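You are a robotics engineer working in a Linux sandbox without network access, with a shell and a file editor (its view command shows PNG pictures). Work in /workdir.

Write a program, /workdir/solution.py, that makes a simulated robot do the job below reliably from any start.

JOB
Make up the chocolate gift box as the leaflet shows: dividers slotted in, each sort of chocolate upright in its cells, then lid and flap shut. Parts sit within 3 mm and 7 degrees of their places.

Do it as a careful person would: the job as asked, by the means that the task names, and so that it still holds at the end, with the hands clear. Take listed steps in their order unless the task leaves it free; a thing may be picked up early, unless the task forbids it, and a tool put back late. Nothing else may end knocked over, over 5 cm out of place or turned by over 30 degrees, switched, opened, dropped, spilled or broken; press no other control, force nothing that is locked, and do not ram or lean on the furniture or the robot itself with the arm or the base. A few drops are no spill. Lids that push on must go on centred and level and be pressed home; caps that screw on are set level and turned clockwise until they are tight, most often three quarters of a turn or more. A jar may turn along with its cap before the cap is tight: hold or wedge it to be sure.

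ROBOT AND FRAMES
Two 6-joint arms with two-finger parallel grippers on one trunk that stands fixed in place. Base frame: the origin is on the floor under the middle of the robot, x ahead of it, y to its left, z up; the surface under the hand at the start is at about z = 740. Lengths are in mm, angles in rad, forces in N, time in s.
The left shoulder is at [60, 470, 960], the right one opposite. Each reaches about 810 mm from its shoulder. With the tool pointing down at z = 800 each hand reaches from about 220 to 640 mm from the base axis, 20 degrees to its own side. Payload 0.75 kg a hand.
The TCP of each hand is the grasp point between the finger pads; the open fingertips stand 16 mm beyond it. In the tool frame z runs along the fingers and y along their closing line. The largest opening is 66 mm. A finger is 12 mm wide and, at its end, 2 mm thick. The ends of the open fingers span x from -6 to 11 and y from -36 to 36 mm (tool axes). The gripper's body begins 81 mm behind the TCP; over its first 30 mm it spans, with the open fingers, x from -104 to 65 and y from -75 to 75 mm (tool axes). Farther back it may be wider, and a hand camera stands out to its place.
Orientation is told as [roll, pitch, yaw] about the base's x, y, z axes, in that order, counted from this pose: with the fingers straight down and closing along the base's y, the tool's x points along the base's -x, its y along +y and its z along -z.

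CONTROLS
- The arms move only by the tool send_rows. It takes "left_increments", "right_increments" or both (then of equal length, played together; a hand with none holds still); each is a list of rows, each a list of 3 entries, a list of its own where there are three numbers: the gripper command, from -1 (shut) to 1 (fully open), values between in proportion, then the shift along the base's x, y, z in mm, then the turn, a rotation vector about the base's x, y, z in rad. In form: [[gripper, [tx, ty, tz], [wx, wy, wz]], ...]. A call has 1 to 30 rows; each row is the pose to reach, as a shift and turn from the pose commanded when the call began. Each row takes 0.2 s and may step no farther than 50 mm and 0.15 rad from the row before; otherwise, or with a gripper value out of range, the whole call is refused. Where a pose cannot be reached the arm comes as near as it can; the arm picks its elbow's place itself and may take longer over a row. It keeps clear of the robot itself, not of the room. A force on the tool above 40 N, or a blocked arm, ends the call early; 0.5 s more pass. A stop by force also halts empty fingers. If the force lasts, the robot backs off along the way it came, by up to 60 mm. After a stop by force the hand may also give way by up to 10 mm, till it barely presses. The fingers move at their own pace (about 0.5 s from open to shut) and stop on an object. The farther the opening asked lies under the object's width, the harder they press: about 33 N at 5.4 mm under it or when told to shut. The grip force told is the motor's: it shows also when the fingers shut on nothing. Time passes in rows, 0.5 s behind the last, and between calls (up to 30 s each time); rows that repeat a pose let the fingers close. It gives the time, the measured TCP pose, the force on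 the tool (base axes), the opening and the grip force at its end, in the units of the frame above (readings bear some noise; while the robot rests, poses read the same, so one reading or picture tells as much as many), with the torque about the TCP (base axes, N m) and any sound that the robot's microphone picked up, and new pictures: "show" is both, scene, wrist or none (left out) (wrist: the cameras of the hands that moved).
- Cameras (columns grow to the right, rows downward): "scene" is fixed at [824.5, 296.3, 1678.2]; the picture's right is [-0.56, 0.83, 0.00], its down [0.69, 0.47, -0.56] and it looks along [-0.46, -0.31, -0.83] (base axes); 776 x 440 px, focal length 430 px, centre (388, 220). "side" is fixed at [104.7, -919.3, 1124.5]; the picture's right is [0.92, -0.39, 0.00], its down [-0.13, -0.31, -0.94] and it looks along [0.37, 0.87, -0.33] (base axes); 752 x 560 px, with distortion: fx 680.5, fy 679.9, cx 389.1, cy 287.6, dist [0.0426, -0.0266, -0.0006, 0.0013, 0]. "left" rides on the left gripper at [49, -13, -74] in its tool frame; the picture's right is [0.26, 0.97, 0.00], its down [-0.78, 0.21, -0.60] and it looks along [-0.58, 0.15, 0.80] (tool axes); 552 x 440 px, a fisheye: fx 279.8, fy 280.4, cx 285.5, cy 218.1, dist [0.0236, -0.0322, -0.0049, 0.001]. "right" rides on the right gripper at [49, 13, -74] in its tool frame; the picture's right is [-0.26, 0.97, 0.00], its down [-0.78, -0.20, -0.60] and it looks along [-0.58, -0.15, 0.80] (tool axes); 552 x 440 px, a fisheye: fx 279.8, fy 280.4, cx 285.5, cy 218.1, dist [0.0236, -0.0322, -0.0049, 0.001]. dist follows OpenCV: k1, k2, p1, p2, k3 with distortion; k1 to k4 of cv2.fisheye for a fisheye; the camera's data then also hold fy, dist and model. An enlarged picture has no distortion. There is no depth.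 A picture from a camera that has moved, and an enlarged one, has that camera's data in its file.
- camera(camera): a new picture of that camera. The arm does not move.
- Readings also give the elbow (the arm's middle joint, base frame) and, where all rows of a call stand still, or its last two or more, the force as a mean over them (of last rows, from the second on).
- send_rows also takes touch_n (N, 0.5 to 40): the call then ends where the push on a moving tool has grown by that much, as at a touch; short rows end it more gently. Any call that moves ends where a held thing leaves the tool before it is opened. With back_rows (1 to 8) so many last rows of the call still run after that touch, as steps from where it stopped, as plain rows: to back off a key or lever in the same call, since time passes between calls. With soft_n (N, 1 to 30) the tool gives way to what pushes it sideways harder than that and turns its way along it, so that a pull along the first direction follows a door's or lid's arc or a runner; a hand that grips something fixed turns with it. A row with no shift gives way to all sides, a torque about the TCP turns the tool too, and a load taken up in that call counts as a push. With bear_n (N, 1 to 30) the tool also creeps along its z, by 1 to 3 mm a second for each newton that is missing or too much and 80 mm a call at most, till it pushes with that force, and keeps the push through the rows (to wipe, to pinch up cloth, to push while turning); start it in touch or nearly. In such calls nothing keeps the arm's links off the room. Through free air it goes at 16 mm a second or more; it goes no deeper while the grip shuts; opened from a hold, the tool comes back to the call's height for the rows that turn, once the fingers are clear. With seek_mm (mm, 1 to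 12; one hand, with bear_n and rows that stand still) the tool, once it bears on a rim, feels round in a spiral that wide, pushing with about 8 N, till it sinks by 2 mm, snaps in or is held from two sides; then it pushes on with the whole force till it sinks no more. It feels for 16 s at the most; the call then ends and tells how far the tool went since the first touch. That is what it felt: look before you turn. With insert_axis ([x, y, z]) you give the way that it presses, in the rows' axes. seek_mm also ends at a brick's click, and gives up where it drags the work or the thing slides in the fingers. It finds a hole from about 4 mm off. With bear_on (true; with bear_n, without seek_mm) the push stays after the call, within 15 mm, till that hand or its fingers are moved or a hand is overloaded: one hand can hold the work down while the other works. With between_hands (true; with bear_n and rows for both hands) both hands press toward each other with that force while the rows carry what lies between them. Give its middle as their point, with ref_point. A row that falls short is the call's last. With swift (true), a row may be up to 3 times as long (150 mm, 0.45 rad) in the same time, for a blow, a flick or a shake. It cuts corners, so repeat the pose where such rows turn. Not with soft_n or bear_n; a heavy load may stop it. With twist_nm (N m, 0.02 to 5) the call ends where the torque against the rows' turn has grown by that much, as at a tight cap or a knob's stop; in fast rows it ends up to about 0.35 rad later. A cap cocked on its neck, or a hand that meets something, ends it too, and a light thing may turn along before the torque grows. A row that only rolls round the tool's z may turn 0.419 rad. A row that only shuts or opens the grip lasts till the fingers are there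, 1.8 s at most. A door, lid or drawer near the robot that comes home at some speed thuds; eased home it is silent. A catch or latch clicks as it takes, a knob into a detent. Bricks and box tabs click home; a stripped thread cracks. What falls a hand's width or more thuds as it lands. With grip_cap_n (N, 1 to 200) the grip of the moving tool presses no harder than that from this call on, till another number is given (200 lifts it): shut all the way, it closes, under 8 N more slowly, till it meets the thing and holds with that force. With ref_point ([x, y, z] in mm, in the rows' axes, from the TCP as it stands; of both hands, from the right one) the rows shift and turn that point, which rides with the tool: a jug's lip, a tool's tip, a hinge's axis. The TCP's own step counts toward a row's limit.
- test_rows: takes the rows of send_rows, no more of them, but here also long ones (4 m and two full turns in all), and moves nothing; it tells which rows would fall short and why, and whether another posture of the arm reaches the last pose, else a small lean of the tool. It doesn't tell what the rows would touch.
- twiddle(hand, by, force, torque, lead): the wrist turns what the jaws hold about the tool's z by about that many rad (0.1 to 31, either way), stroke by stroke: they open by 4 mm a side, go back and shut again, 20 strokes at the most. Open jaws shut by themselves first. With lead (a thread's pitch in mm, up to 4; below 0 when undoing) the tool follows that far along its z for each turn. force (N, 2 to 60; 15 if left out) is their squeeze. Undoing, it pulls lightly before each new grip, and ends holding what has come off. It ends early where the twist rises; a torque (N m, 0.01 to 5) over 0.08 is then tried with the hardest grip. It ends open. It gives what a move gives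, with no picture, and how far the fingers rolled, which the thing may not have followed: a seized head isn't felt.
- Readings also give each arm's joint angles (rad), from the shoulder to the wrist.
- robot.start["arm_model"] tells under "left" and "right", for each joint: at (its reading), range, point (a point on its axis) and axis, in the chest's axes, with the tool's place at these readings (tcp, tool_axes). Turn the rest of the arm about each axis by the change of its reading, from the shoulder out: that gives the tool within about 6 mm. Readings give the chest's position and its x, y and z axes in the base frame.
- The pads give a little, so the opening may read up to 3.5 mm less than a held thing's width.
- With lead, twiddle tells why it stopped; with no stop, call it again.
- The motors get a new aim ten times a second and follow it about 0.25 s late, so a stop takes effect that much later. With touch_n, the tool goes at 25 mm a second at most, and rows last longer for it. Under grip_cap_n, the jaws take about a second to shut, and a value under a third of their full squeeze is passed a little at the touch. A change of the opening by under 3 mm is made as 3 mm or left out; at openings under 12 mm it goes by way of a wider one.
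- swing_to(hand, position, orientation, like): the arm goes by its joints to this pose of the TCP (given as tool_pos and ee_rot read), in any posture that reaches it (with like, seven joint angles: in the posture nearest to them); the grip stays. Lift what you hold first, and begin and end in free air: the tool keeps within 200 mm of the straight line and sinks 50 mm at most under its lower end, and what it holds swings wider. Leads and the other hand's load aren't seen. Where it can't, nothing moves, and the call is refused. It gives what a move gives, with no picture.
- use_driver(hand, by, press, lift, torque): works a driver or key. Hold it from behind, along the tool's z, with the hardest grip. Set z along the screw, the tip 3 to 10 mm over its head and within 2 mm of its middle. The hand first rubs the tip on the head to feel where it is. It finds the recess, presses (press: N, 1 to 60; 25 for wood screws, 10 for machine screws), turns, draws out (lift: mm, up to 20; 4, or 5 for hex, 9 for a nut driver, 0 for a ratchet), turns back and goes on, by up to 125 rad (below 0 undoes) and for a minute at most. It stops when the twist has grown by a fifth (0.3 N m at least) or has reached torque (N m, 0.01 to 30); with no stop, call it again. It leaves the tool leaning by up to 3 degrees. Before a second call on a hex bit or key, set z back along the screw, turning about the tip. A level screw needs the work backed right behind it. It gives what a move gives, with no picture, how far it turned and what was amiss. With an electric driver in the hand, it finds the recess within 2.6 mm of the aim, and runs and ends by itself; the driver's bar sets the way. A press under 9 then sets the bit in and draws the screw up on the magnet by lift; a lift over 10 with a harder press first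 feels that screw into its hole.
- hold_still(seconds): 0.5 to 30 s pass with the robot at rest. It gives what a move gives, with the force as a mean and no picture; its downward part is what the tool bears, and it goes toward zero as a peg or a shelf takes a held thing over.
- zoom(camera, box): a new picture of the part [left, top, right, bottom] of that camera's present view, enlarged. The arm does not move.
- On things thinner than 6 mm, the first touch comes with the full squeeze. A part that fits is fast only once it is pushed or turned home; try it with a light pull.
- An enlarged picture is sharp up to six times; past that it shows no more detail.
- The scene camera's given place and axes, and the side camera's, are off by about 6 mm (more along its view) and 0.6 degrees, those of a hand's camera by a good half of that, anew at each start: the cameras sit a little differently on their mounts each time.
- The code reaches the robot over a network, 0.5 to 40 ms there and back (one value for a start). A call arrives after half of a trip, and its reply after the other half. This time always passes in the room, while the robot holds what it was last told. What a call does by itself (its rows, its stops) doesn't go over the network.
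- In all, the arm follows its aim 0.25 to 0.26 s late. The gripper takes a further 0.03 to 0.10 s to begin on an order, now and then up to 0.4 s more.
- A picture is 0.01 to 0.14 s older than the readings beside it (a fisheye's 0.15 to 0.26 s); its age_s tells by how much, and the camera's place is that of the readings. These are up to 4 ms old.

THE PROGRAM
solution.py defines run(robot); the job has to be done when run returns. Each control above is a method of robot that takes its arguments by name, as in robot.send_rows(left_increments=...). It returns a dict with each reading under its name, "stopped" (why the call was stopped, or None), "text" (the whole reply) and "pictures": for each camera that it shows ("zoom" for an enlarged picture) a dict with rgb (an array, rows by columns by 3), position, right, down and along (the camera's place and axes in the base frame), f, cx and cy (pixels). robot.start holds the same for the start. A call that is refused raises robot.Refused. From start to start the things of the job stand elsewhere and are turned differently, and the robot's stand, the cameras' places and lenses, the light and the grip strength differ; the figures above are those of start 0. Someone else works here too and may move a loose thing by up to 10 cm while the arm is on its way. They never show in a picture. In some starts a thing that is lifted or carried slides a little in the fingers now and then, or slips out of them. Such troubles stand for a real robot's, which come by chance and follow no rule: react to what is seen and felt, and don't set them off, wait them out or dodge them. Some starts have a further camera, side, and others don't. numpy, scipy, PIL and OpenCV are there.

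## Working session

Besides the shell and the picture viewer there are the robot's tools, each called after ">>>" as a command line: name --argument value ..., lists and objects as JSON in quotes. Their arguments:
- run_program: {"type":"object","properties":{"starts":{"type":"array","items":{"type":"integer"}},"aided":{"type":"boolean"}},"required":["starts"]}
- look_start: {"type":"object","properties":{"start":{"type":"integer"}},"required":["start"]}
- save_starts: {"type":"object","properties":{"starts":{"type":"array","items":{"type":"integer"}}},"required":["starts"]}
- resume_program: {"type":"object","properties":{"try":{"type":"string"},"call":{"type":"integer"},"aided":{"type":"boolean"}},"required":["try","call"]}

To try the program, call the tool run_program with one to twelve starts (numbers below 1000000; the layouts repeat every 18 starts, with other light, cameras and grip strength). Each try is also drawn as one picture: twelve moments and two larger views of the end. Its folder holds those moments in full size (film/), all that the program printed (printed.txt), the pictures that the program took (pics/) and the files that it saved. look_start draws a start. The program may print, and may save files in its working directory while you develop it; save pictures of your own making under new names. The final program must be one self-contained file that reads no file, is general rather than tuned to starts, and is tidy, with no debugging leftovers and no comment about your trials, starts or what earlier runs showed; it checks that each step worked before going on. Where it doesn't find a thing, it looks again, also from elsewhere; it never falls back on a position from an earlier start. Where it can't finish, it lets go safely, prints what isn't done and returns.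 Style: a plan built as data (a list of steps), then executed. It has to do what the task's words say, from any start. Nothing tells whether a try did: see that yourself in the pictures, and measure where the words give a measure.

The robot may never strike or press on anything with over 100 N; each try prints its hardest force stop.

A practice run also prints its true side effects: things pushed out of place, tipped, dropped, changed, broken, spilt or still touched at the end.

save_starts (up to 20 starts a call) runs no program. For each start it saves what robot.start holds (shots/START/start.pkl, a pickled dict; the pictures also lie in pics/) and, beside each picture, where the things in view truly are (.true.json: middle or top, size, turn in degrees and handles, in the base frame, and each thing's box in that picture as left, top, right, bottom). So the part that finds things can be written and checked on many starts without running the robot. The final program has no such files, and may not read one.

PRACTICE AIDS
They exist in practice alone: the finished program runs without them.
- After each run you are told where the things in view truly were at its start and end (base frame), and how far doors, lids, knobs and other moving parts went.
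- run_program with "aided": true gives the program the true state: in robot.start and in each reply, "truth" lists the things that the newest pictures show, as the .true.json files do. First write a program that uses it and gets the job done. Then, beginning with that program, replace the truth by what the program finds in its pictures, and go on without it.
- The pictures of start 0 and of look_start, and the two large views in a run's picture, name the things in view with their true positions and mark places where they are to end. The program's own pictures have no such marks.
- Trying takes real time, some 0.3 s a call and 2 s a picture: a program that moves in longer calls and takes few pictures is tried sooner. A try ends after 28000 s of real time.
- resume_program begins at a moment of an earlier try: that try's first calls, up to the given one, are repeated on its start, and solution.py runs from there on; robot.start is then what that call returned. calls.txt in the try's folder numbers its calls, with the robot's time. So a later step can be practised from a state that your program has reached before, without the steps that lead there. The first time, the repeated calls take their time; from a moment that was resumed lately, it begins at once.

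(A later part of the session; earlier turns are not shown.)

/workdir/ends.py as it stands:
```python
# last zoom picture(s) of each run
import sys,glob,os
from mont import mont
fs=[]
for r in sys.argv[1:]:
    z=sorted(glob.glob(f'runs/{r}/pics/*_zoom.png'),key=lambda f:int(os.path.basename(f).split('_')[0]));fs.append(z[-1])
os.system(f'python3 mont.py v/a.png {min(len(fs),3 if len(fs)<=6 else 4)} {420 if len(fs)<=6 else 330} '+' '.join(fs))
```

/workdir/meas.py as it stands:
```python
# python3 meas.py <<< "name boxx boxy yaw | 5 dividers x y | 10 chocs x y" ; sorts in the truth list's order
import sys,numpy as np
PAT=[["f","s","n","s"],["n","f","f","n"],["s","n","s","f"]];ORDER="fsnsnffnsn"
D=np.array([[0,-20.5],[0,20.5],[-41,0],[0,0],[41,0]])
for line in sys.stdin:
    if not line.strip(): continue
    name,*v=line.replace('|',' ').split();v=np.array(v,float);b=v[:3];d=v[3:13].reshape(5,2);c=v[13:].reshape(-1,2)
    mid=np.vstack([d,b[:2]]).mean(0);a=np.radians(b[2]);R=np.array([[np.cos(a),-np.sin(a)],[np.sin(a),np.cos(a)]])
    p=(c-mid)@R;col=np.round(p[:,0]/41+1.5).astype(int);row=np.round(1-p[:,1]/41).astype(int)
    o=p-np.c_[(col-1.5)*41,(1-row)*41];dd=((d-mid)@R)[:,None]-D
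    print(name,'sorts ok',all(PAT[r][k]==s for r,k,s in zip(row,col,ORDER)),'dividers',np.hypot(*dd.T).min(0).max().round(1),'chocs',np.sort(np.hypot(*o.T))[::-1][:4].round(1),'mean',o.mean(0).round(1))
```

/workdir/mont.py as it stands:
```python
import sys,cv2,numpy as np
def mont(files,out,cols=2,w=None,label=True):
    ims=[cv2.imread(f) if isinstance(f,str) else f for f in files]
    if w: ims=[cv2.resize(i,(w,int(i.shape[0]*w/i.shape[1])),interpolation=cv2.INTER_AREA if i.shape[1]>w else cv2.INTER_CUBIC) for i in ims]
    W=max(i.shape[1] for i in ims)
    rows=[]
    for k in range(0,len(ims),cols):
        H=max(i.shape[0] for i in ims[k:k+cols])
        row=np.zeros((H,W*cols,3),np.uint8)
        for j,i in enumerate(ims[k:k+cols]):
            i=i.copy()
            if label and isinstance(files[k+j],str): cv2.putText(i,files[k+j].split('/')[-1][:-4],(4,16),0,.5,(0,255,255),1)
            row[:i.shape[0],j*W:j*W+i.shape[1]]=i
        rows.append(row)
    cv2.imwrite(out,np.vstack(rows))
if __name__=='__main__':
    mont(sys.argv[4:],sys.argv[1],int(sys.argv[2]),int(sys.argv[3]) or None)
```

View /workdir/v/a.png

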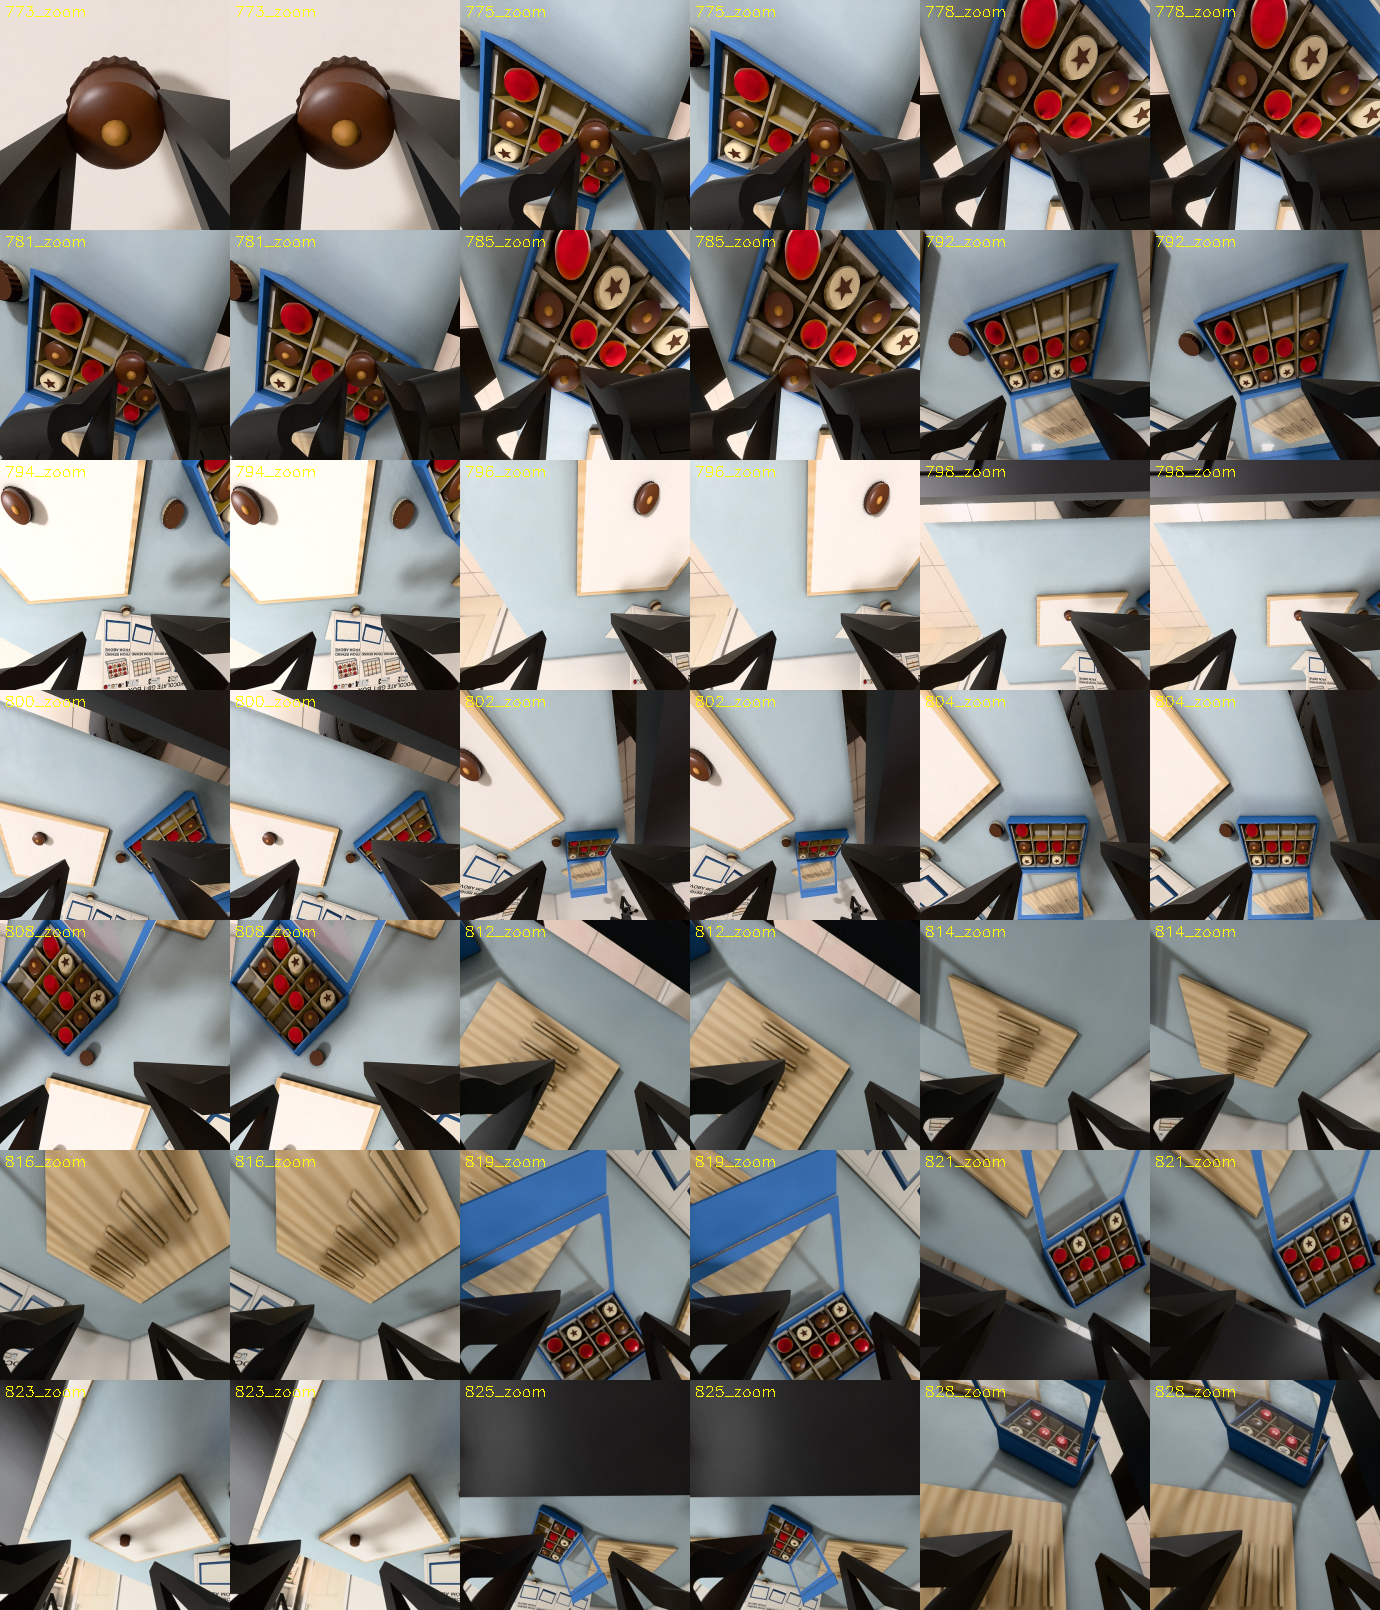

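>>> run_program --starts '[341,342,343,344,345,346,347,348,349,350,351,352]'

```text
start 341: the program ran to its end; ended at 1557 s after 753 calls; force stops 0; side effects: none; picture: runs/056_start341/film.png
truly, at the start (base frame, mm): chocolate gift box middle [384.0, 78.0, 757.0], turned -71.0 degrees; long divider middle [490.0, 353.0, 766.0], turned -100.0 degrees; long divider middle [449.0, 361.0, 766.0], turned -100.0 degrees; short divider middle [408.0, 368.0, 766.0], turned -100.0 degrees; short divider middle [366.0, 376.0, 766.0], turned -100.0 degrees; short divider middle [325.0, 384.0, 766.0], turned -100.0 degrees; foiled chocolate middle [236.0, -133.0, 753.0], turned 135.0 degrees; star chocolate middle [272.0, -248.0, 752.0], turned 118.0 degrees; nut chocolate middle [490.0, -328.0, 767.0], turned 161.0 degrees; star chocolate middle [427.0, -44.0, 753.0], turned 16.0 degrees; nut chocolate middle [505.0, -100.0, 767.0], turned -132.0 degrees; foiled chocolate middle [528.0, -190.0, 753.0], turned 8.0 degrees; foiled chocolate middle [453.0, -270.0, 768.0], turned 88.0 degrees; nut chocolate middle [584.0, -269.0, 752.0], turned -10.0 degrees; star chocolate middle [360.0, -254.0, 767.0], turned 119.0 degrees; nut chocolate middle [417.0, -178.0, 767.0], turned -8.0 degrees
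truly, at the end (base frame, mm): chocolate gift box middle [329.0, 54.0, 757.0], turned -29.0 degrees; long divider middle [319.0, 37.0, 755.0], turned -29.0 degrees; long divider middle [339.0, 72.0, 755.0], turned -29.0 degrees; short divider middle [293.0, 74.0, 755.0], turned -119.0 degrees; short divider middle [329.0, 54.0, 755.0], turned -119.0 degrees; short divider middle [364.0, 35.0, 755.0], turned -119.0 degrees; foiled chocolate middle [363.0, -10.0, 757.0], turned 42.0 degrees; star chocolate middle [403.0, 60.0, 756.0], turned -46.0 degrees; nut chocolate middle [382.0, 24.0, 756.0], turned 73.0 degrees; star chocolate middle [328.0, 8.0, 756.0], turned -122.0 degrees; nut chocolate middle [366.0, 79.0, 756.0], turned -132.0 degrees; foiled chocolate middle [311.0, 64.0, 757.0], turned 25.0 degrees; foiled chocolate middle [347.0, 44.0, 757.0], turned 14.0 degrees; nut chocolate middle [290.0, 29.0, 756.0], turned 97.0 degrees; star chocolate middle [257.0, 49.0, 756.0], turned -75.0 degrees; nut chocolate middle [275.0, 84.0, 756.0], turned 38.0 degrees
pack chocolate 4: the chocolate is not in the hand
The box is made up and shut.

start 342: the program ran to its end; ended at 1410 s after 719 calls; force stops 0; side effects: none; picture: runs/056_start342/film.png
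truly, at the start (base frame, mm): chocolate gift box middle [475.0, 34.0, 757.0], turned -80.0 degrees; long divider middle [532.0, 323.0, 766.0], turned -93.0 degrees; long divider middle [491.0, 326.0, 766.0], turned -93.0 degrees; short divider middle [449.0, 328.0, 766.0], turned -93.0 degrees; short divider middle [407.0, 330.0, 766.0], turned -93.0 degrees; short divider middle [365.0, 332.0, 766.0], turned -93.0 degrees; foiled chocolate middle [636.0, -387.0, 753.0], turned -88.0 degrees; star chocolate middle [476.0, -288.0, 767.0], turned 47.0 degrees; nut chocolate middle [491.0, -343.0, 767.0], turned 0.0 degrees; star chocolate middle [287.0, -111.0, 752.0], turned 23.0 degrees; nut chocolate middle [426.0, -252.0, 767.0], turned -105.0 degrees; foiled chocolate middle [310.0, -347.0, 753.0], turned 58.0 degrees; foiled chocolate middle [296.0, -467.0, 753.0], turned 146.0 degrees; nut chocolate middle [575.0, -321.0, 752.0], turned 78.0 degrees; star chocolate middle [382.0, -315.0, 767.0], turned 129.0 degrees; nut chocolate middle [278.0, -242.0, 752.0], turned -123.0 degrees
truly, at the end (base frame, mm): chocolate gift box middle [357.0, 16.0, 757.0], turned -29.0 degrees; long divider middle [347.0, -1.0, 755.0], turned -29.0 degrees; long divider middle [367.0, 34.0, 755.0], turned -29.0 degrees; short divider middle [322.0, 36.0, 755.0], turned -119.0 degrees; short divider middle [357.0, 16.0, 755.0], turned -119.0 degrees; short divider middle [393.0, -3.0, 755.0], turned -119.0 degrees; foiled chocolate middle [391.0, -50.0, 757.0], turned -136.0 degrees; star chocolate middle [431.0, 23.0, 756.0], turned -42.0 degrees; nut chocolate middle [303.0, 46.0, 756.0], turned 1.0 degrees; star chocolate middle [355.0, -28.0, 756.0], turned 171.0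 degrees; nut chocolate middle [396.0, 42.0, 756.0], turned -46.0 degrees; foiled chocolate middle [323.0, 83.0, 757.0], turned -1.0 degrees; foiled chocolate middle [375.0, 6.0, 757.0], turned 171.0 degrees; nut chocolate middle [319.0, -10.0, 756.0], turned -85.0 degrees; star chocolate middle [283.0, 11.0, 756.0], turned -49.0 degrees; nut chocolate middle [411.0, -13.0, 756.0], turned 99.0 degrees
The box is made up and shut.

start 343: the program ran to its end; ended at 2005 s after 923 calls; force stops 0; side effects: none; picture: runs/056_start343/film.png
truly, at the start (base frame, mm): chocolate gift box middle [395.0, 68.0, 757.0], turned 39.0 degrees; long divider middle [489.0, 336.0, 766.0], turned -87.0 degrees; long divider middle [447.0, 334.0, 766.0], turned -87.0 degrees; short divider middle [405.0, 331.0, 766.0], turned -87.0 degrees; short divider middle [363.0, 329.0, 766.0], turned -87.0 degrees; short divider middle [321.0, 326.0, 766.0], turned -87.0 degrees; foiled chocolate middle [469.0, -172.0, 768.0], turned -134.0 degrees; star chocolate middle [291.0, -282.0, 767.0], turned -54.0 degrees; nut chocolate middle [250.0, -331.0, 752.0], turned -154.0 degrees; star chocolate middle [324.0, -105.0, 767.0], turned -47.0 degrees; nut chocolate middle [436.0, -376.0, 753.0], turned 179.0 degrees; foiled chocolate middle [388.0, -277.0, 768.0], turned -32.0 degrees; foiled chocolate middle [294.0, -334.0, 768.0], turned -4.0 degrees; nut chocolate middle [443.0, -249.0, 767.0], turned -56.0 degrees; star chocolate middle [509.0, -328.0, 767.0], turned 39.0 degrees; nut chocolate middle [266.0, -160.0, 753.0], turned 89.0 degrees
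truly, at the end (base frame, mm): chocolate gift box middle [322.0, 74.0, 757.0], turned -29.0 degrees; long divider middle [312.0, 56.0, 755.0], turned -29.0 degrees; long divider middle [332.0, 92.0, 755.0], turned -29.0 degrees; short divider middle [286.0, 94.0, 755.0], turned 61.0 degrees; short divider middle [321.0, 74.0, 755.0], turned 61.0 degrees; short divider middle [357.0, 54.0, 755.0], turned 61.0 degrees; foiled chocolate middle [304.0, 85.0, 757.0], turned -104.0 degrees; star chocolate middle [324.0, 121.0, 756.0], turned -99.0 degrees; nut chocolate middle [268.0, 104.0, 756.0], turned 160.0 degrees; star chocolate middle [248.0, 69.0, 756.0], turned -140.0 degrees; nut chocolate middle [284.0, 48.0, 756.0], turned 4.0 degrees; foiled chocolate middle [339.0, 64.0, 757.0], turned 11.0 degrees; foiled chocolate middle [354.0, 9.0, 757.0], turned 56.0 degrees; nut chocolate middle [359.0, 99.0, 756.0], turned -108.0 degrees; star chocolate middle [395.0, 79.0, 756.0], turned -22.0 degrees; nut chocolate middle [376.0, 43.0, 756.0], turned 115.0 degrees
pack chocolate 1: the left arm stopped: stopped in row 8 (left hand): the held thing left the tool; the commanded pose is now the measured one
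pack chocolate 10: the chocolate is not in the hand
pack chocolate 11: the chocolate is not in the hand
pack chocolate 11: the chocolate is not in the hand
The box is made up and shut.

start 344: the program ran to its end; ended at 1614 s after 775 calls; force stops 0; side effects: none; picture: runs/056_start344/film.png
truly, at the start (base frame, mm): chocolate gift box middle [465.0, 182.0, 757.0], turned -119.0 degrees; long divider middle [530.0, 445.0, 766.0], turned -96.0 degrees; long divider middle [488.0, 449.0, 766.0], turned -96.0 degrees; short divider middle [447.0, 453.0, 766.0], turned -96.0 degrees; short divider middle [405.0, 458.0, 766.0], turned -96.0 degrees; short divider middle [363.0, 462.0, 766.0], turned -96.0 degrees; foiled chocolate middle [489.0, -71.0, 768.0], turned 70.0 degrees; star chocolate middle [300.0, -144.0, 753.0], turned -91.0 degrees; nut chocolate middle [456.0, -149.0, 767.0], turned 44.0 degrees; star chocolate middle [361.0, -31.0, 767.0], turned -15.0 degrees; nut chocolate middle [514.0, -27.0, 767.0], turned -90.0 degrees; foiled chocolate middle [324.0, -217.0, 753.0], turned 24.0 degrees; foiled chocolate middle [406.0, -118.0, 768.0], turned 59.0 degrees; nut chocolate middle [468.0, -206.0, 767.0], turned 131.0 degrees; star chocolate middle [584.0, -181.0, 752.0], turned 72.0 degrees; nut chocolate middle [413.0, 87.0, 752.0], turned -65.0 degrees
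truly, at the end (base frame, mm): chocolate gift box middle [339.0, 162.0, 757.0], turned -28.0 degrees; long divider middle [330.0, 144.0, 755.0], turned 152.0 degrees; long divider middle [349.0, 180.0, 755.0], turned 152.0 degrees; short divider middle [303.0, 181.0, 755.0], turned 62.0 degrees; short divider middle [339.0, 162.0, 755.0], turned 62.0 degrees; short divider middle [375.0, 143.0, 755.0], turned 62.0 degrees; foiled chocolate middle [321.0, 172.0, 757.0], turned 131.0 degrees; star chocolate middle [265.0, 155.0, 756.0], turned 33.0 degrees; nut chocolate middle [285.0, 190.0, 756.0], turned 120.0 degrees; star chocolate middle [340.0, 208.0, 756.0], turned 76.0 degrees; nut chocolate middle [377.0, 189.0, 756.0], turned -29.0 degrees; foiled chocolate middle [374.0, 96.0, 757.0], turned 71.0 degrees; foiled chocolate middle [358.0, 153.0, 757.0], turned 134.0 degrees; nut chocolate middle [392.0, 133.0, 756.0], turned 73.0 degrees; star chocolate middle [412.0, 169.0, 756.0], turned 148.0 degrees; nut chocolate middle [302.0, 135.0, 756.0], turned -20.0 degrees
The box is made up and shut.

start 345: the program ran to its end; ended at 1475 s after 714 calls; force stops 0; side effects: none; picture: runs/056_start345/film.png
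truly, at the start (base frame, mm): chocolate gift box middle [481.0, 5.0, 757.0], turned 111.0 degrees; long divider middle [594.0, 266.0, 766.0], turned -92.0 degrees; long divider middle [552.0, 268.0, 766.0], turned -92.0 degrees; short divider middle [510.0, 269.0, 766.0], turned -92.0 degrees; short divider middle [468.0, 271.0, 766.0], turned -92.0 degrees; short divider middle [426.0, 272.0, 766.0], turned -92.0 degrees; foiled chocolate middle [397.0, -148.0, 768.0], turned -178.0 degrees; star chocolate middle [499.0, -271.0, 767.0], turned 63.0 degrees; nut chocolate middle [360.0, -411.0, 752.0], turned 116.0 degrees; star chocolate middle [446.0, -157.0, 767.0], turned -104.0 degrees; nut chocolate middle [440.0, -241.0, 767.0], turned -76.0 degrees; foiled chocolate middle [558.0, -252.0, 768.0], turned -48.0 degrees; foiled chocolate middle [367.0, -311.0, 753.0], turned 113.0 degrees; nut chocolate middle [479.0, -350.0, 767.0], turned 162.0 degrees; star chocolate middle [650.0, -240.0, 753.0], turned 105.0 degrees; nut chocolate middle [618.0, -432.0, 753.0], turned -163.0 degrees
truly, at the end (base frame, mm): chocolate gift box middle [349.0, 7.0, 757.0], turned -31.0 degrees; long divider middle [339.0, -10.0, 755.0], turned -31.0 degrees; long divider middle [359.0, 25.0, 755.0], turned -31.0 degrees; short divider middle [314.0, 28.0, 755.0], turned -121.0 degrees; short divider middle [349.0, 7.0, 755.0], turned -121.0 degrees; short divider middle [384.0, -13.0, 755.0], turned 59.0 degrees; foiled chocolate middle [318.0, 73.0, 757.0], turned -30.0 degrees; star chocolate middle [424.0, 11.0, 756.0], turned 63.0 degrees; nut chocolate middle [402.0, -24.0, 756.0], turned 116.0 degrees; star chocolate middle [352.0, 53.0, 756.0], turned -104.0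 degrees; nut chocolate middle [387.0, 32.0, 756.0], turned -167.0 degrees; foiled chocolate middle [381.0, -59.0, 757.0], turned -79.0 degrees; foiled chocolate middle [367.0, -3.0, 757.0], turned 129.0 degrees; nut chocolate middle [297.0, 38.0, 756.0], turned 162.0 degrees; star chocolate middle [346.0, -39.0, 756.0], turned 58.0 degrees; nut chocolate middle [310.0, -17.0, 756.0], turned -175.0 degrees
draw the box near: the box isn't where it was
The box is made up and shut.

start 346: the program ran to its end; ended at 1376 s after 675 calls; force stops 0; side effects: none; picture: runs/056_start346/film.png
truly, at the start (base frame, mm): chocolate gift box middle [446.0, 55.0, 757.0], turned -23.0 degrees; long divider middle [578.0, 360.0, 766.0], turned -106.0 degrees; long divider middle [538.0, 371.0, 766.0], turned -106.0 degrees; short divider middle [497.0, 382.0, 766.0], turned -106.0 degrees; short divider middle [457.0, 393.0, 766.0], turned -106.0 degrees; short divider middle [416.0, 405.0, 766.0], turned -106.0 degrees; foiled chocolate middle [403.0, -204.0, 768.0], turned -19.0 degrees; star chocolate middle [362.0, -267.0, 752.0], turned 88.0 degrees; nut chocolate middle [349.0, -356.0, 752.0], turned -25.0 degrees; star chocolate middle [477.0, -86.0, 767.0], turned -133.0 degrees; nut chocolate middle [618.0, -92.0, 767.0], turned -173.0 degrees; foiled chocolate middle [614.0, -243.0, 768.0], turned -171.0 degrees; foiled chocolate middle [474.0, -302.0, 768.0], turned -90.0 degrees; nut chocolate middle [543.0, -291.0, 767.0], turned -3.0 degrees; star chocolate middle [423.0, -310.0, 767.0], turned 119.0 degrees; nut chocolate middle [532.0, -109.0, 767.0], turned 79.0 degrees
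truly, at the end (base frame, mm): chocolate gift box middle [348.0, 24.0, 757.0], turned -29.0 degrees; long divider middle [338.0, 6.0, 755.0], turned 151.0 degrees; long divider middle [358.0, 42.0, 755.0], turned 151.0 degrees; short divider middle [313.0, 43.0, 755.0], turned 61.0 degrees; short divider middle [348.0, 24.0, 755.0], turned 61.0 degrees; short divider middle [383.0, 4.0, 755.0], turned 61.0 degrees; foiled chocolate middle [315.0, 89.0, 757.0], turned 87.0 degrees; star chocolate middle [423.0, 30.0, 756.0], turned -2.0 degrees; nut chocolate middle [311.0, -4.0, 756.0], turned -25.0 degrees; star chocolate middle [348.0, 69.0, 756.0], turned 4.0 degrees; nut chocolate middle [293.0, 54.0, 756.0], turned -97.0 degrees; foiled chocolate middle [366.0, 13.0, 757.0], turned -65.0 degrees; foiled chocolate middle [331.0, 34.0, 757.0], turned -89.0 degrees; nut chocolate middle [403.0, -7.0, 756.0], turned 87.0 degrees; star chocolate middle [346.0, -22.0, 756.0], turned 90.0 degrees; nut chocolate middle [385.0, 50.0, 756.0], turned -11.0 degrees
pack chocolate 2: the chocolate is not in the hand
The box is made up and shut.

start 347: the program ran to its end; ended at 1635 s after 756 calls; force stops 0; side effects: none; picture: runs/056_start347/film.png
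truly, at the start (base frame, mm): chocolate gift box middle [409.0, 64.0, 757.0], turned 6.0 degrees; long divider middle [536.0, 306.0, 766.0], turned -103.0 degrees; long divider middle [495.0, 316.0, 766.0], turned -103.0 degrees; short divider middle [454.0, 325.0, 766.0], turned -103.0 degrees; short divider middle [414.0, 335.0, 766.0], turned -103.0 degrees; short divider middle [373.0, 344.0, 766.0], turned -103.0 degrees; foiled chocolate middle [262.0, -239.0, 754.0], turned -71.0 degrees; star chocolate middle [318.0, -400.0, 752.0], turned 163.0 degrees; nut chocolate middle [295.0, -311.0, 752.0], turned 32.0 degrees; star chocolate middle [512.0, -239.0, 767.0], turned -91.0 degrees; nut chocolate middle [436.0, -205.0, 767.0], turned 81.0 degrees; foiled chocolate middle [440.0, -304.0, 768.0], turned 71.0 degrees; foiled chocolate middle [587.0, -279.0, 753.0], turned 91.0 degrees; nut chocolate middle [507.0, -328.0, 767.0], turned 24.0 degrees; star chocolate middle [606.0, -355.0, 753.0], turned -92.0 degrees; nut chocolate middle [450.0, -79.0, 752.0], turned 46.0 degrees
truly, at the end (base frame, mm): chocolate gift box middle [359.0, 54.0, 757.0], turned -30.0 degrees; long divider middle [348.0, 36.0, 755.0], turned -30.0 degrees; long divider middle [369.0, 72.0, 755.0], turned -30.0 degrees; short divider middle [324.0, 74.0, 755.0], turned -120.0 degrees; short divider middle [358.0, 54.0, 755.0], turned 60.0 degrees; short divider middle [394.0, 34.0, 755.0], turned 60.0 degrees; foiled chocolate middle [341.0, 65.0, 757.0], turned 60.0 degrees; star chocolate middle [433.0, 59.0, 756.0], turned -5.0 degrees; nut chocolate middle [305.0, 84.0, 756.0], turned 32.0 degrees; star chocolate middle [362.0, 99.0, 756.0], turned -90.0 degrees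; nut chocolate middle [397.0, 80.0, 756.0], turned -173.0 degrees; foiled chocolate middle [325.0, 119.0, 757.0], turned 87.0 degrees; foiled chocolate middle [377.0, 43.0, 757.0], turned -27.0 degrees; nut chocolate middle [412.0, 24.0, 756.0], turned -66.0 degrees; star chocolate middle [356.0, 8.0, 756.0], turned -32.0 degrees; nut chocolate middle [321.0, 28.0, 756.0], turned 137.0 degrees
slot in divider 2 (long): the fingers closed on something thicker than a divider
The box is made up and shut.

start 348: the program ran to its end; ended at 1211 s after 613 calls; force stops 0; side effects: none; picture: runs/056_start348/film.png
truly, at the start (base frame, mm): chocolate gift box middle [401.0, 5.0, 757.0], turned -65.0 degrees; long divider middle [482.0, 292.0, 766.0], turned -83.0 degrees; long divider middle [440.0, 287.0, 766.0], turned -83.0 degrees; short divider middle [398.0, 281.0, 766.0], turned -83.0 degrees; short divider middle [357.0, 276.0, 766.0], turned -83.0 degrees; short divider middle [315.0, 270.0, 766.0], turned -83.0 degrees; foiled chocolate middle [272.0, -274.0, 753.0], turned 86.0 degrees; star chocolate middle [508.0, -322.0, 767.0], turned 17.0 degrees; nut chocolate middle [397.0, -309.0, 767.0], turned 155.0 degrees; star chocolate middle [405.0, -240.0, 767.0], turned 1.0 degrees; nut chocolate middle [501.0, -136.0, 767.0], turned 123.0 degrees; foiled chocolate middle [400.0, -363.0, 768.0], turned -90.0 degrees; foiled chocolate middle [464.0, -363.0, 768.0], turned -90.0 degrees; nut chocolate middle [267.0, -371.0, 752.0], turned -47.0 degrees; star chocolate middle [445.0, -285.0, 767.0], turned -167.0 degrees; nut chocolate middle [389.0, -443.0, 753.0], turned 178.0 degrees
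truly, at the end (base frame, mm): chocolate gift box middle [340.0, 7.0, 757.0], turned -17.0 degrees; long divider middle [334.0, -12.0, 755.0], turned -17.0 degrees; long divider middle [345.0, 27.0, 755.0], turned -17.0 degrees; short divider middle [301.0, 19.0, 755.0], turned -107.0 degrees; short divider middle [340.0, 7.0, 755.0], turned 73.0 degrees; short divider middle [379.0, -5.0, 755.0], turned 73.0 degrees; foiled chocolate middle [386.0, -49.0, 757.0], turned 13.0 degrees; star chocolate middle [347.0, -37.0, 756.0], turned 105.0 degrees; nut chocolate middle [281.0, 25.0, 756.0], turned 153.0 degrees; star chocolate middle [410.0, 29.0, 756.0], turned 14.0 degrees; nut chocolate middle [371.0, 40.0, 756.0], turned -164.0 degrees; foiled chocolate middle [321.0, 14.0, 757.0], turned 178.0 degrees; foiled chocolate middle [360.0, 2.0, 757.0], turned 133.0 degrees; nut chocolate middle [399.0, -11.0, 756.0], turned 101.0 degrees; star chocolate middle [269.0, -14.0, 756.0], turned -170.0 degrees; nut chocolate middle [309.0, -26.0, 756.0], turned 33.0 degrees
The box is made up and shut.

start 349: the program ran to its end; ended at 1389 s after 655 calls; force stops 0; side effects: none; picture: runs/056_start349/film.png
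truly, at the start (base frame, mm): chocolate gift box middle [411.0, 27.0, 757.0], turned -92.0 degrees; long divider middle [539.0, 335.0, 766.0], turned -66.0 degrees; long divider middle [501.0, 318.0, 766.0], turned -66.0 degrees; short divider middle [463.0, 301.0, 766.0], turned -66.0 degrees; short divider middle [424.0, 284.0, 766.0], turned -66.0 degrees; short divider middle [386.0, 267.0, 766.0], turned -66.0 degrees; foiled chocolate middle [531.0, -444.0, 754.0], turned 176.0 degrees; star chocolate middle [366.0, -371.0, 767.0], turned 128.0 degrees; nut chocolate middle [355.0, -286.0, 767.0], turned -92.0 degrees; star chocolate middle [488.0, -63.0, 752.0], turned -157.0 degrees; nut chocolate middle [559.0, -180.0, 767.0], turned 143.0 degrees; foiled chocolate middle [314.0, -336.0, 753.0], turned 82.0 degrees; foiled chocolate middle [596.0, -358.0, 753.0], turned -90.0 degrees; nut chocolate middle [520.0, -357.0, 767.0], turned 107.0 degrees; star chocolate middle [458.0, -298.0, 767.0], turned -93.0 degrees; nut chocolate middle [413.0, -217.0, 767.0], turned -102.0 degrees
truly, at the end (base frame, mm): chocolate gift box middle [341.0, 13.0, 757.0], turned -28.0 degrees; long divider middle [331.0, -5.0, 755.0], turned -28.0 degrees; long divider middle [350.0, 31.0, 755.0], turned -28.0 degrees; short divider middle [305.0, 32.0, 755.0], turned -118.0 degrees; short divider middle [377.0, -7.0, 755.0], turned -118.0 degrees; short divider middle [341.0, 13.0, 755.0], turned 62.0 degrees; foiled chocolate middle [376.0, -52.0, 757.0], turned 41.0 degrees; star chocolate middle [415.0, 20.0, 756.0], turned 85.0 degrees; nut chocolate middle [395.0, -16.0, 756.0], turned -180.0 degrees; star chocolate middle [340.0, -32.0, 756.0], turned -82.0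 degrees; nut chocolate middle [287.0, 42.0, 756.0], turned -171.0 degrees; foiled chocolate middle [323.0, 22.0, 757.0], turned 69.0 degrees; foiled chocolate middle [359.0, 4.0, 757.0], turned 66.0 degrees; nut chocolate middle [303.0, -14.0, 756.0], turned 95.0 degrees; star chocolate middle [342.0, 59.0, 756.0], turned -1.0 degrees; nut chocolate middle [377.0, 39.0, 756.0], turned 47.0 degrees
pack chocolate 12: no loose chocolate is in sight
The box is made up and shut.

start 350: the program ran to its end; ended at 1243 s after 632 calls; force stops 0; side effects: none; picture: runs/056_start350/film.png
truly, at the start (base frame, mm): chocolate gift box middle [402.0, 124.0, 757.0], turned 48.0 degrees; long divider middle [529.0, 446.0, 766.0], turned -84.0 degrees; long divider middle [487.0, 441.0, 766.0], turned -84.0 degrees; short divider middle [445.0, 437.0, 766.0], turned -84.0 degrees; short divider middle [403.0, 433.0, 766.0], turned -84.0 degrees; short divider middle [362.0, 429.0, 766.0], turned -84.0 degrees; foiled chocolate middle [508.0, -94.0, 768.0], turned -161.0 degrees; star chocolate middle [531.0, -261.0, 767.0], turned -179.0 degrees; nut chocolate middle [576.0, -263.0, 752.0], turned 145.0 degrees; star chocolate middle [475.0, -348.0, 753.0], turned 175.0 degrees; nut chocolate middle [558.0, -77.0, 767.0], turned 38.0 degrees; foiled chocolate middle [320.0, -257.0, 753.0], turned -32.0 degrees; foiled chocolate middle [587.0, -210.0, 753.0], turned 63.0 degrees; nut chocolate middle [548.0, -148.0, 767.0], turned -82.0 degrees; star chocolate middle [468.0, -234.0, 767.0], turned 12.0 degrees; nut chocolate middle [403.0, -7.0, 753.0], turned 7.0 degrees
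truly, at the end (base frame, mm): chocolate gift box middle [339.0, 101.0, 757.0], turned -30.0 degrees; long divider middle [329.0, 84.0, 755.0], turned -30.0 degrees; long divider middle [349.0, 119.0, 755.0], turned -30.0 degrees; short divider middle [304.0, 122.0, 755.0], turned -120.0 degrees; short divider middle [339.0, 101.0, 755.0], turned -120.0 degrees; short divider middle [375.0, 81.0, 755.0], turned -120.0 degrees; foiled chocolate middle [322.0, 112.0, 757.0], turned -131.0 degrees; star chocolate middle [266.0, 97.0, 756.0], turned -104.0 degrees; nut chocolate middle [302.0, 76.0, 756.0], turned -154.0 degrees; star chocolate middle [338.0, 56.0, 756.0], turned -168.0 degrees; nut chocolate middle [377.0, 127.0, 756.0], turned 24.0 degrees; foiled chocolate middle [357.0, 91.0, 757.0], turned -122.0 degrees; foiled chocolate middle [372.0, 35.0, 757.0], turned 49.0 degrees; nut chocolate middle [287.0, 132.0, 756.0], turned -51.0 degrees; star chocolate middle [413.0, 107.0, 756.0], turned -33.0 degrees; nut chocolate middle [393.0, 71.0, 756.0], turned -71.0 degrees
The box is made up and shut.

start 351: the program ran to its end; ended at 1529 s after 727 calls; force stops 0; side effects: none; picture: runs/056_start351/film.png
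truly, at the start (base frame, mm): chocolate gift box middle [515.0, 105.0, 757.0], turned 83.0 degrees; long divider middle [582.0, 415.0, 766.0], turned -96.0 degrees; long divider middle [541.0, 419.0, 766.0], turned -96.0 degrees; short divider middle [499.0, 424.0, 766.0], turned -96.0 degrees; short divider middle [457.0, 429.0, 766.0], turned -96.0 degrees; short divider middle [415.0, 433.0, 766.0], turned -96.0 degrees; foiled chocolate middle [500.0, -154.0, 768.0], turned -139.0 degrees; star chocolate middle [670.0, -248.0, 752.0], turned -110.0 degrees; nut chocolate middle [403.0, -230.0, 767.0], turned 145.0 degrees; star chocolate middle [433.0, -154.0, 767.0], turned -87.0 degrees; nut chocolate middle [484.0, -53.0, 767.0], turned -37.0 degrees; foiled chocolate middle [571.0, -265.0, 768.0], turned -106.0 degrees; foiled chocolate middle [558.0, -163.0, 768.0], turned -166.0 degrees; nut chocolate middle [633.0, -173.0, 752.0], turned -94.0 degrees; star chocolate middle [352.0, -258.0, 752.0], turned 110.0 degrees; nut chocolate middle [387.0, -12.0, 754.0], turned 180.0 degrees
truly, at the end (base frame, mm): chocolate gift box middle [341.0, 121.0, 757.0], turned -19.0 degrees; long divider middle [335.0, 102.0, 755.0], turned 161.0 degrees; long divider middle [348.0, 140.0, 755.0], turned 161.0 degrees; short divider middle [303.0, 134.0, 755.0], turned 71.0 degrees; short divider middle [342.0, 121.0, 755.0], turned 71.0 degrees; short divider middle [380.0, 108.0, 755.0], turned 71.0 degrees; foiled chocolate middle [297.0, 179.0, 757.0], turned 158.0 degrees; star chocolate middle [348.0, 77.0, 756.0], turned 101.0 degrees; nut chocolate middle [284.0, 141.0, 756.0], turned 156.0 degrees; star chocolate middle [335.0, 166.0, 756.0], turned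 60.0 degrees; nut chocolate middle [375.0, 154.0, 756.0], turned 52.0 degrees; foiled chocolate middle [362.0, 114.0, 757.0], turned -65.0 degrees; foiled chocolate middle [322.0, 127.0, 757.0], turned -96.0 degrees; nut chocolate middle [400.0, 101.0, 756.0], turned -53.0 degrees; star chocolate middle [413.0, 140.0, 756.0], turned -178.0 degrees; nut chocolate middle [309.0, 90.0, 756.0], turned -92.0 degrees
The box is made up and shut.

start 352: the program ran to its end; ended at 1367 s after 660 calls; force stops 0; side effects: none; picture: runs/056_start352/film.png
truly, at the start (base frame, mm): chocolate gift box middle [432.0, 30.0, 757.0], turned 27.0 degrees; long divider middle [543.0, 342.0, 766.0], turned -89.0 degrees; long divider middle [501.0, 341.0, 766.0], turned -89.0 degrees; short divider middle [459.0, 340.0, 766.0], turned -89.0 degrees; short divider middle [417.0, 340.0, 766.0], turned -89.0 degrees; short divider middle [375.0, 339.0, 766.0], turned -89.0 degrees; foiled chocolate middle [508.0, -224.0, 768.0], turned 177.0 degrees; star chocolate middle [533.0, -324.0, 767.0], turned -126.0 degrees; nut chocolate middle [345.0, -296.0, 767.0], turned 11.0 degrees; star chocolate middle [392.0, -144.0, 767.0], turned -89.0 degrees; nut chocolate middle [442.0, -178.0, 767.0], turned 42.0 degrees; foiled chocolate middle [386.0, -392.0, 768.0], turned 56.0 degrees; foiled chocolate middle [483.0, -372.0, 768.0], turned -180.0 degrees; nut chocolate middle [593.0, -279.0, 753.0], turned -94.0 degrees; star chocolate middle [292.0, -288.0, 752.0], turned -83.0 degrees; nut chocolate middle [604.0, -155.0, 753.0], turned 89.0 degrees
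truly, at the end (base frame, mm): chocolate gift box middle [357.0, 19.0, 757.0], turned -30.0 degrees; long divider middle [347.0, 2.0, 755.0], turned -30.0 degrees; long divider middle [367.0, 37.0, 755.0], turned -30.0 degrees; short divider middle [322.0, 40.0, 755.0], turned -120.0 degrees; short divider middle [357.0, 20.0, 755.0], turned -120.0 degrees; short divider middle [392.0, -1.0, 755.0], turned -120.0 degrees; foiled chocolate middle [340.0, 30.0, 757.0], turned 87.0 degrees; star chocolate middle [354.0, -26.0, 756.0], turned -126.0 degrees; nut chocolate middle [303.0, 51.0, 756.0], turned 115.0 degrees; star chocolate middle [360.0, 65.0, 756.0], turned 77.0 degrees; nut chocolate middle [395.0, 44.0, 756.0], turned -49.0 degrees; foiled chocolate middle [375.0, 9.0, 757.0], turned -31.0 degrees; foiled chocolate middle [389.0, -47.0, 757.0], turned -90.0 degrees; nut chocolate middle [319.0, -6.0, 756.0], turned 12.0 degrees; star chocolate middle [283.0, 15.0, 756.0], turned 7.0 degrees; nut chocolate middle [409.0, -11.0, 756.0], turned 114.0 degrees
pack chocolate 7: the nut chocolate isn't where it was
The box is made up and shut.
```

```bash
cd /workdir; cmp solution.py solution_055.py && echo "solution.py = solution_055.py"; python3 meas.py <<'E'
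341 329 54 -29|319 37 339 72 293 74 329 54 364 35|363 -10 403 60 382 24 328 8 366 79 311 64 347 44 290 29 257 49 275 84
342 357 16 -29|347 -1 367 34 322 36 357 16 393 -3|391 -50 431 23 303 46 355 -28 396 42 323 83 375 6 319 -10 283 11 411 -13
343 322 74 -29|312 56 332 92 286 94 321 74 357 54|304 85 324 121 268 104 248 69 284 48 339 64 354 9 359 99 395 79 376 43
344 339 162 -28|330 144 349 180 303 181 339 162 375 143|321 172 265 155 285 190 340 208 377 189 374 96 358 153 392 133 412 169 302 135
345 349 7 -31|339 -10 359 25 314 28 349 7 384 -13|318 73 424 11 402 -24 352 53 387 32 381 -59 367 -3 297 38 346 -39 310 -17
346 348 24 -29|338 6 358 42 313 43 348 24 383 4|315 89 423 30 311 -4 348 69 293 54 366 13 331 34 403 -7 346 -22 385 50
347 359 54 -30|348 36 369 72 324 74 358 54 394 34|341 65 433 59 305 84 362 99 397 80 325 119 377 43 412 24 356 8 321 28
348 340 7 -17|334 -12 345 27 301 19 340 7 379 -5|386 -49 347 -37 281 25 410 29 371 40 321 14 360 2 399 -11 269 -14 309 -26
349 341 13 -28|331 -5 350 31 305 32 377 -7 341 13|376 -52 415 20 395 -16 340 -32 287 42 323 22 359 4 303 -14 342 59 377 39
350 339 101 -30|329 84 349 119 304 122 339 101 375 81|322 112 266 97 302 76 338 56 377 127 357 91 372 35 287 132 413 107 393 71
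351 341 121 -19|335 102 348 140 303 134 342 121 380 108|297 179 348 77 284 141 335 166 375 154 362 114 322 127 400 101 413 140 309 90
352 357 19 -30|347 2 367 37 322 40 357 20 392 -1|340 30 354 -26 303 51 360 65 395 44 375 9 389 -47 319 -6 283 15 409 -11
E
python3 ends.py $(ls runs | grep ^056)
```

```text
solution.py = solution_055.py
341 sorts ok True dividers 0.9 chocs [2.  1.4 1.4 1.2] mean [0.2 0. ]
342 sorts ok True dividers 0.7 chocs [1.5 1.1 1.  0.9] mean [-0.2  0.2]
343 sorts ok True dividers 0.7 chocs [1.7 1.3 1.3 1.1] mean [-0.2  0. ]
344 sorts ok True dividers 0.5 chocs [1.5 1.  1.  0.9] mean [-0.1 -0.2]
345 sorts ok True dividers 0.8 chocs [1.3 1.2 1.2 0.8] mean [0.3 0. ]
346 sorts ok True dividers 1.1 chocs [2.1 2.  1.6 1.3] mean [ 0.3 -0.3]
347 sorts ok True dividers 1.0 chocs [1.5 1.  0.9 0.9] mean [ 0.2 -0.1]
348 sorts ok True dividers 0.9 chocs [1.2 1.1 1.1 1. ] mean [-0.1  0.4]
349 sorts ok True dividers 0.6 chocs [1.3 1.  0.8 0.6] mean [-0.1  0.1]
350 sorts ok True dividers 0.4 chocs [1.6 1.1 1.1 0.9] mean [0.3 0.5]
351 sorts ok True dividers 0.5 chocs [1.5 1.2 1.2 1.1] mean [0.3 0.2]
352 sorts ok True dividers 0.5 chocs [1.3 1.1 0.8 0.8] mean [-0.2 -0.1]
```

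View /workdir/v/a.png

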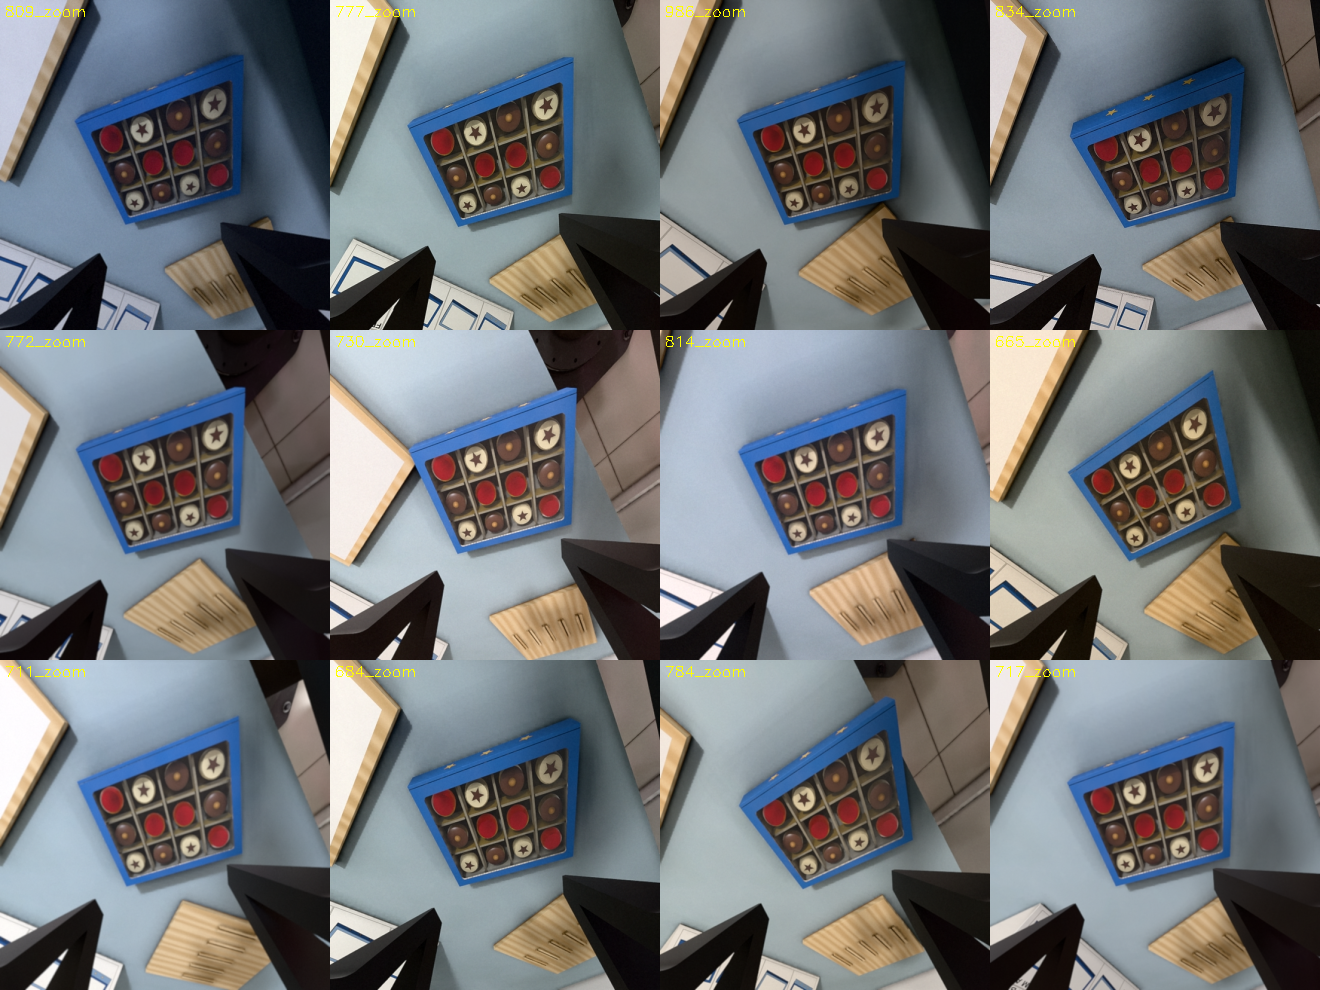

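```bash
cd /workdir; ls runs/056_start343 runs/056_start343/film | head -30; sed -n '/^def shut_flap/,$p' src/m_lid.py; python3 - <<'E'
from PIL import Image
print(Image.open('/workdir/runs/056_start348/film.png').size)
E
for s in 341 343 346; do echo "== $s"; ls runs/056_start$s/pics | grep png | awk -F_ '{printf "%d ",$1}' | cut -c1-1400; echo; done
```

```text
runs/056_start343:
calls.txt
film
film.png
pics
printed.txt
solution.py

runs/056_start343/film:
00_0s.png
01_55s.png
02_108s.png
03_160s.png
04_280s.png
05_444s.png
06_688s.png
07_906s.png
08_1119s.png
09_1326s.png
10_1645s.png
11_2005s.png
def shut_flap(work):
    """Folds the flap down the front wall and presses it until its catch takes."""
    bench = work.bench
    for press in (2, 5, 9):
        if bench.flap > 0:
            return
        tips = [carry(flap_pose(0, angle), [0, -23, 2.5 + 4.5 * max(np.sin(angle), 0)])
                for angle in np.linspace(-0.7, FLAP_SHUT, 12)]
        turns = np.array([about(2, aside) @ about(0, lean) @ about(1, cant) @ tool_turn(yaw) for aside, lean, cant, yaw in product(
            (0, -0.3, 0.3, -0.6, 0.6), (0.3, 0.45, 0.6, 0.75), (0, -0.3, 0.3, -0.6, 0.6), (-np.pi / 2, np.pi / 2))])
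        strokes = np.vstack([stroke_poses(turns, np.add(tips, [x, 0, 0])) for x in (0, -25, 25, -45, 45)])
        costs = abs(strokes[:, 0, 0, 3]) / 12 + 3 * abs(strokes[:, 0, 1, 1]) + 2 * abs(strokes[:, 0, 2, 1])
        hand, stroke = best_stroke(work, strokes, costs, np.full(len(tips), np.pi / 2))
        stroke = begin_stroke(work, hand, stroke)
        inward, hand.clicked = bench.box[:3, 1], False
        hand.move(*stroke, step=6, learn=False)
        if not hand.clicked:
            hand.move(shifted(stroke[-1], press * inward), step=2, learn=False)
        dbg("   flap", press, hand.clicked)
        hand.move(shifted(stroke[-1], -14 * inward + 5 * UP), shifted(stroke[-1], -30 * inward + 55 * UP))
        see_lid(work, hand)
        if bench.lid > 0:
            raise Trouble("the lid has come open")
    if bench.flap == 0:
        raise Trouble("the flap doesn't stay shut")
(1280, 1000)
== 341
0 0 0 0 5 7 11 14 16 23 26 29 33 39 41 46 48 51 53 56 60 64 67 69 72 74 76 79 81 84 91 102 109 119 124 136 140 141 146 147 149 150 156 157 160 161 163 164 166 167 173 182 186 187 191 192 194 195 200 201 204 205 210 222 226 227 229 230 237 238 241 242 244 245 251 261 264 265 270 271 274 275 280 281 285 286 293 294 296 297 303 312 315 316 322 323 325 326 332 333 335 336 344 351 358 366 368 380 382 388 391 398 400 406 409 423 425 434 438 440 442 445 447 449 451 454 457 459 462 465 467 469 471 474 478 487 489 497 501 509 512 528 531 538 541 555 557 566 568 576 578 583 585 598 600 608 610 620 626 634 643 651 658 665 668 678 683 690 701 709 712 728 730 737 745 752 759 766 768 781 783 789 798 801 809 

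== 343
0 0 0 0 5 7 11 14 16 22 25 28 32 39 42 47 49 52 54 57 60 63 67 70 72 74 77 79 82 86 92 102 107 118 122 123 126 127 129 130 134 135 143 144 147 148 155 156 159 160 162 163 168 177 181 182 185 186 189 190 194 195 197 198 205 206 213 214 221 222 229 230 232 233 235 236 242 253 256 257 260 261 263 264 266 267 270 271 276 288 291 292 294 295 302 303 307 308 315 316 320 321 324 325 330 340 343 344 348 349 353 354 357 358 361 362 367 374 381 384 386 388 390 392 394 397 401 403 405 408 410 412 415 418 422 427 430 439 442 450 452 470 472 480 482 498 500 508 511 518 522 529 532 540 543 552 555 563 566 571 575 586 588 594 596 612 614 622 628 634 641 648 650 659 663 671 674 676 678 680 682 684 687 690 693 695 697 700 702 704 706 709 714 719 727 735 743 750 752 765 767 773 776 779 781 783 785 787 789 792 795 797 799 802 804 806 808 812 815 817 823 827 829 831 833 835 838 840 842 845 847 849 851 853 855 857 860 863 873 881 889 896 903 905 917 920 928 937 943 946 958 960 964 974 978 986 

== 346
0 0 0 0 5 7 11 14 16 23 27 31 35 42 45 51 53 56 58 61 64 66 70 73 75 77 80 82 84 88 94 105 110 120 124 125 130 131 139 140 144 145 147 148 150 151 154 155 160 170 174 175 180 181 185 186 190 191 197 198 200 201 203 204 210 221 224 225 231 232 235 236 243 244 250 251 253 254 260 269 274 275 277 278 282 283 289 290 292 293 299 310 314 315 317 318 325 326 329 330 332 333 337 338 340 341 348 354 356 370 372 382 386 388 391 393 395 397 399 401 404 407 410 412 414 416 418 421 425 433 435 444 447 454 456 469 472 478 480 490 492 498 501 510 512 518 520 532 534 539 541 549 551 558 560 573 575 582 585 598 600 605 607 609 623 625 634 636 650 654 659 665 673 682 690 693 704 706 710 720 723 730 
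```

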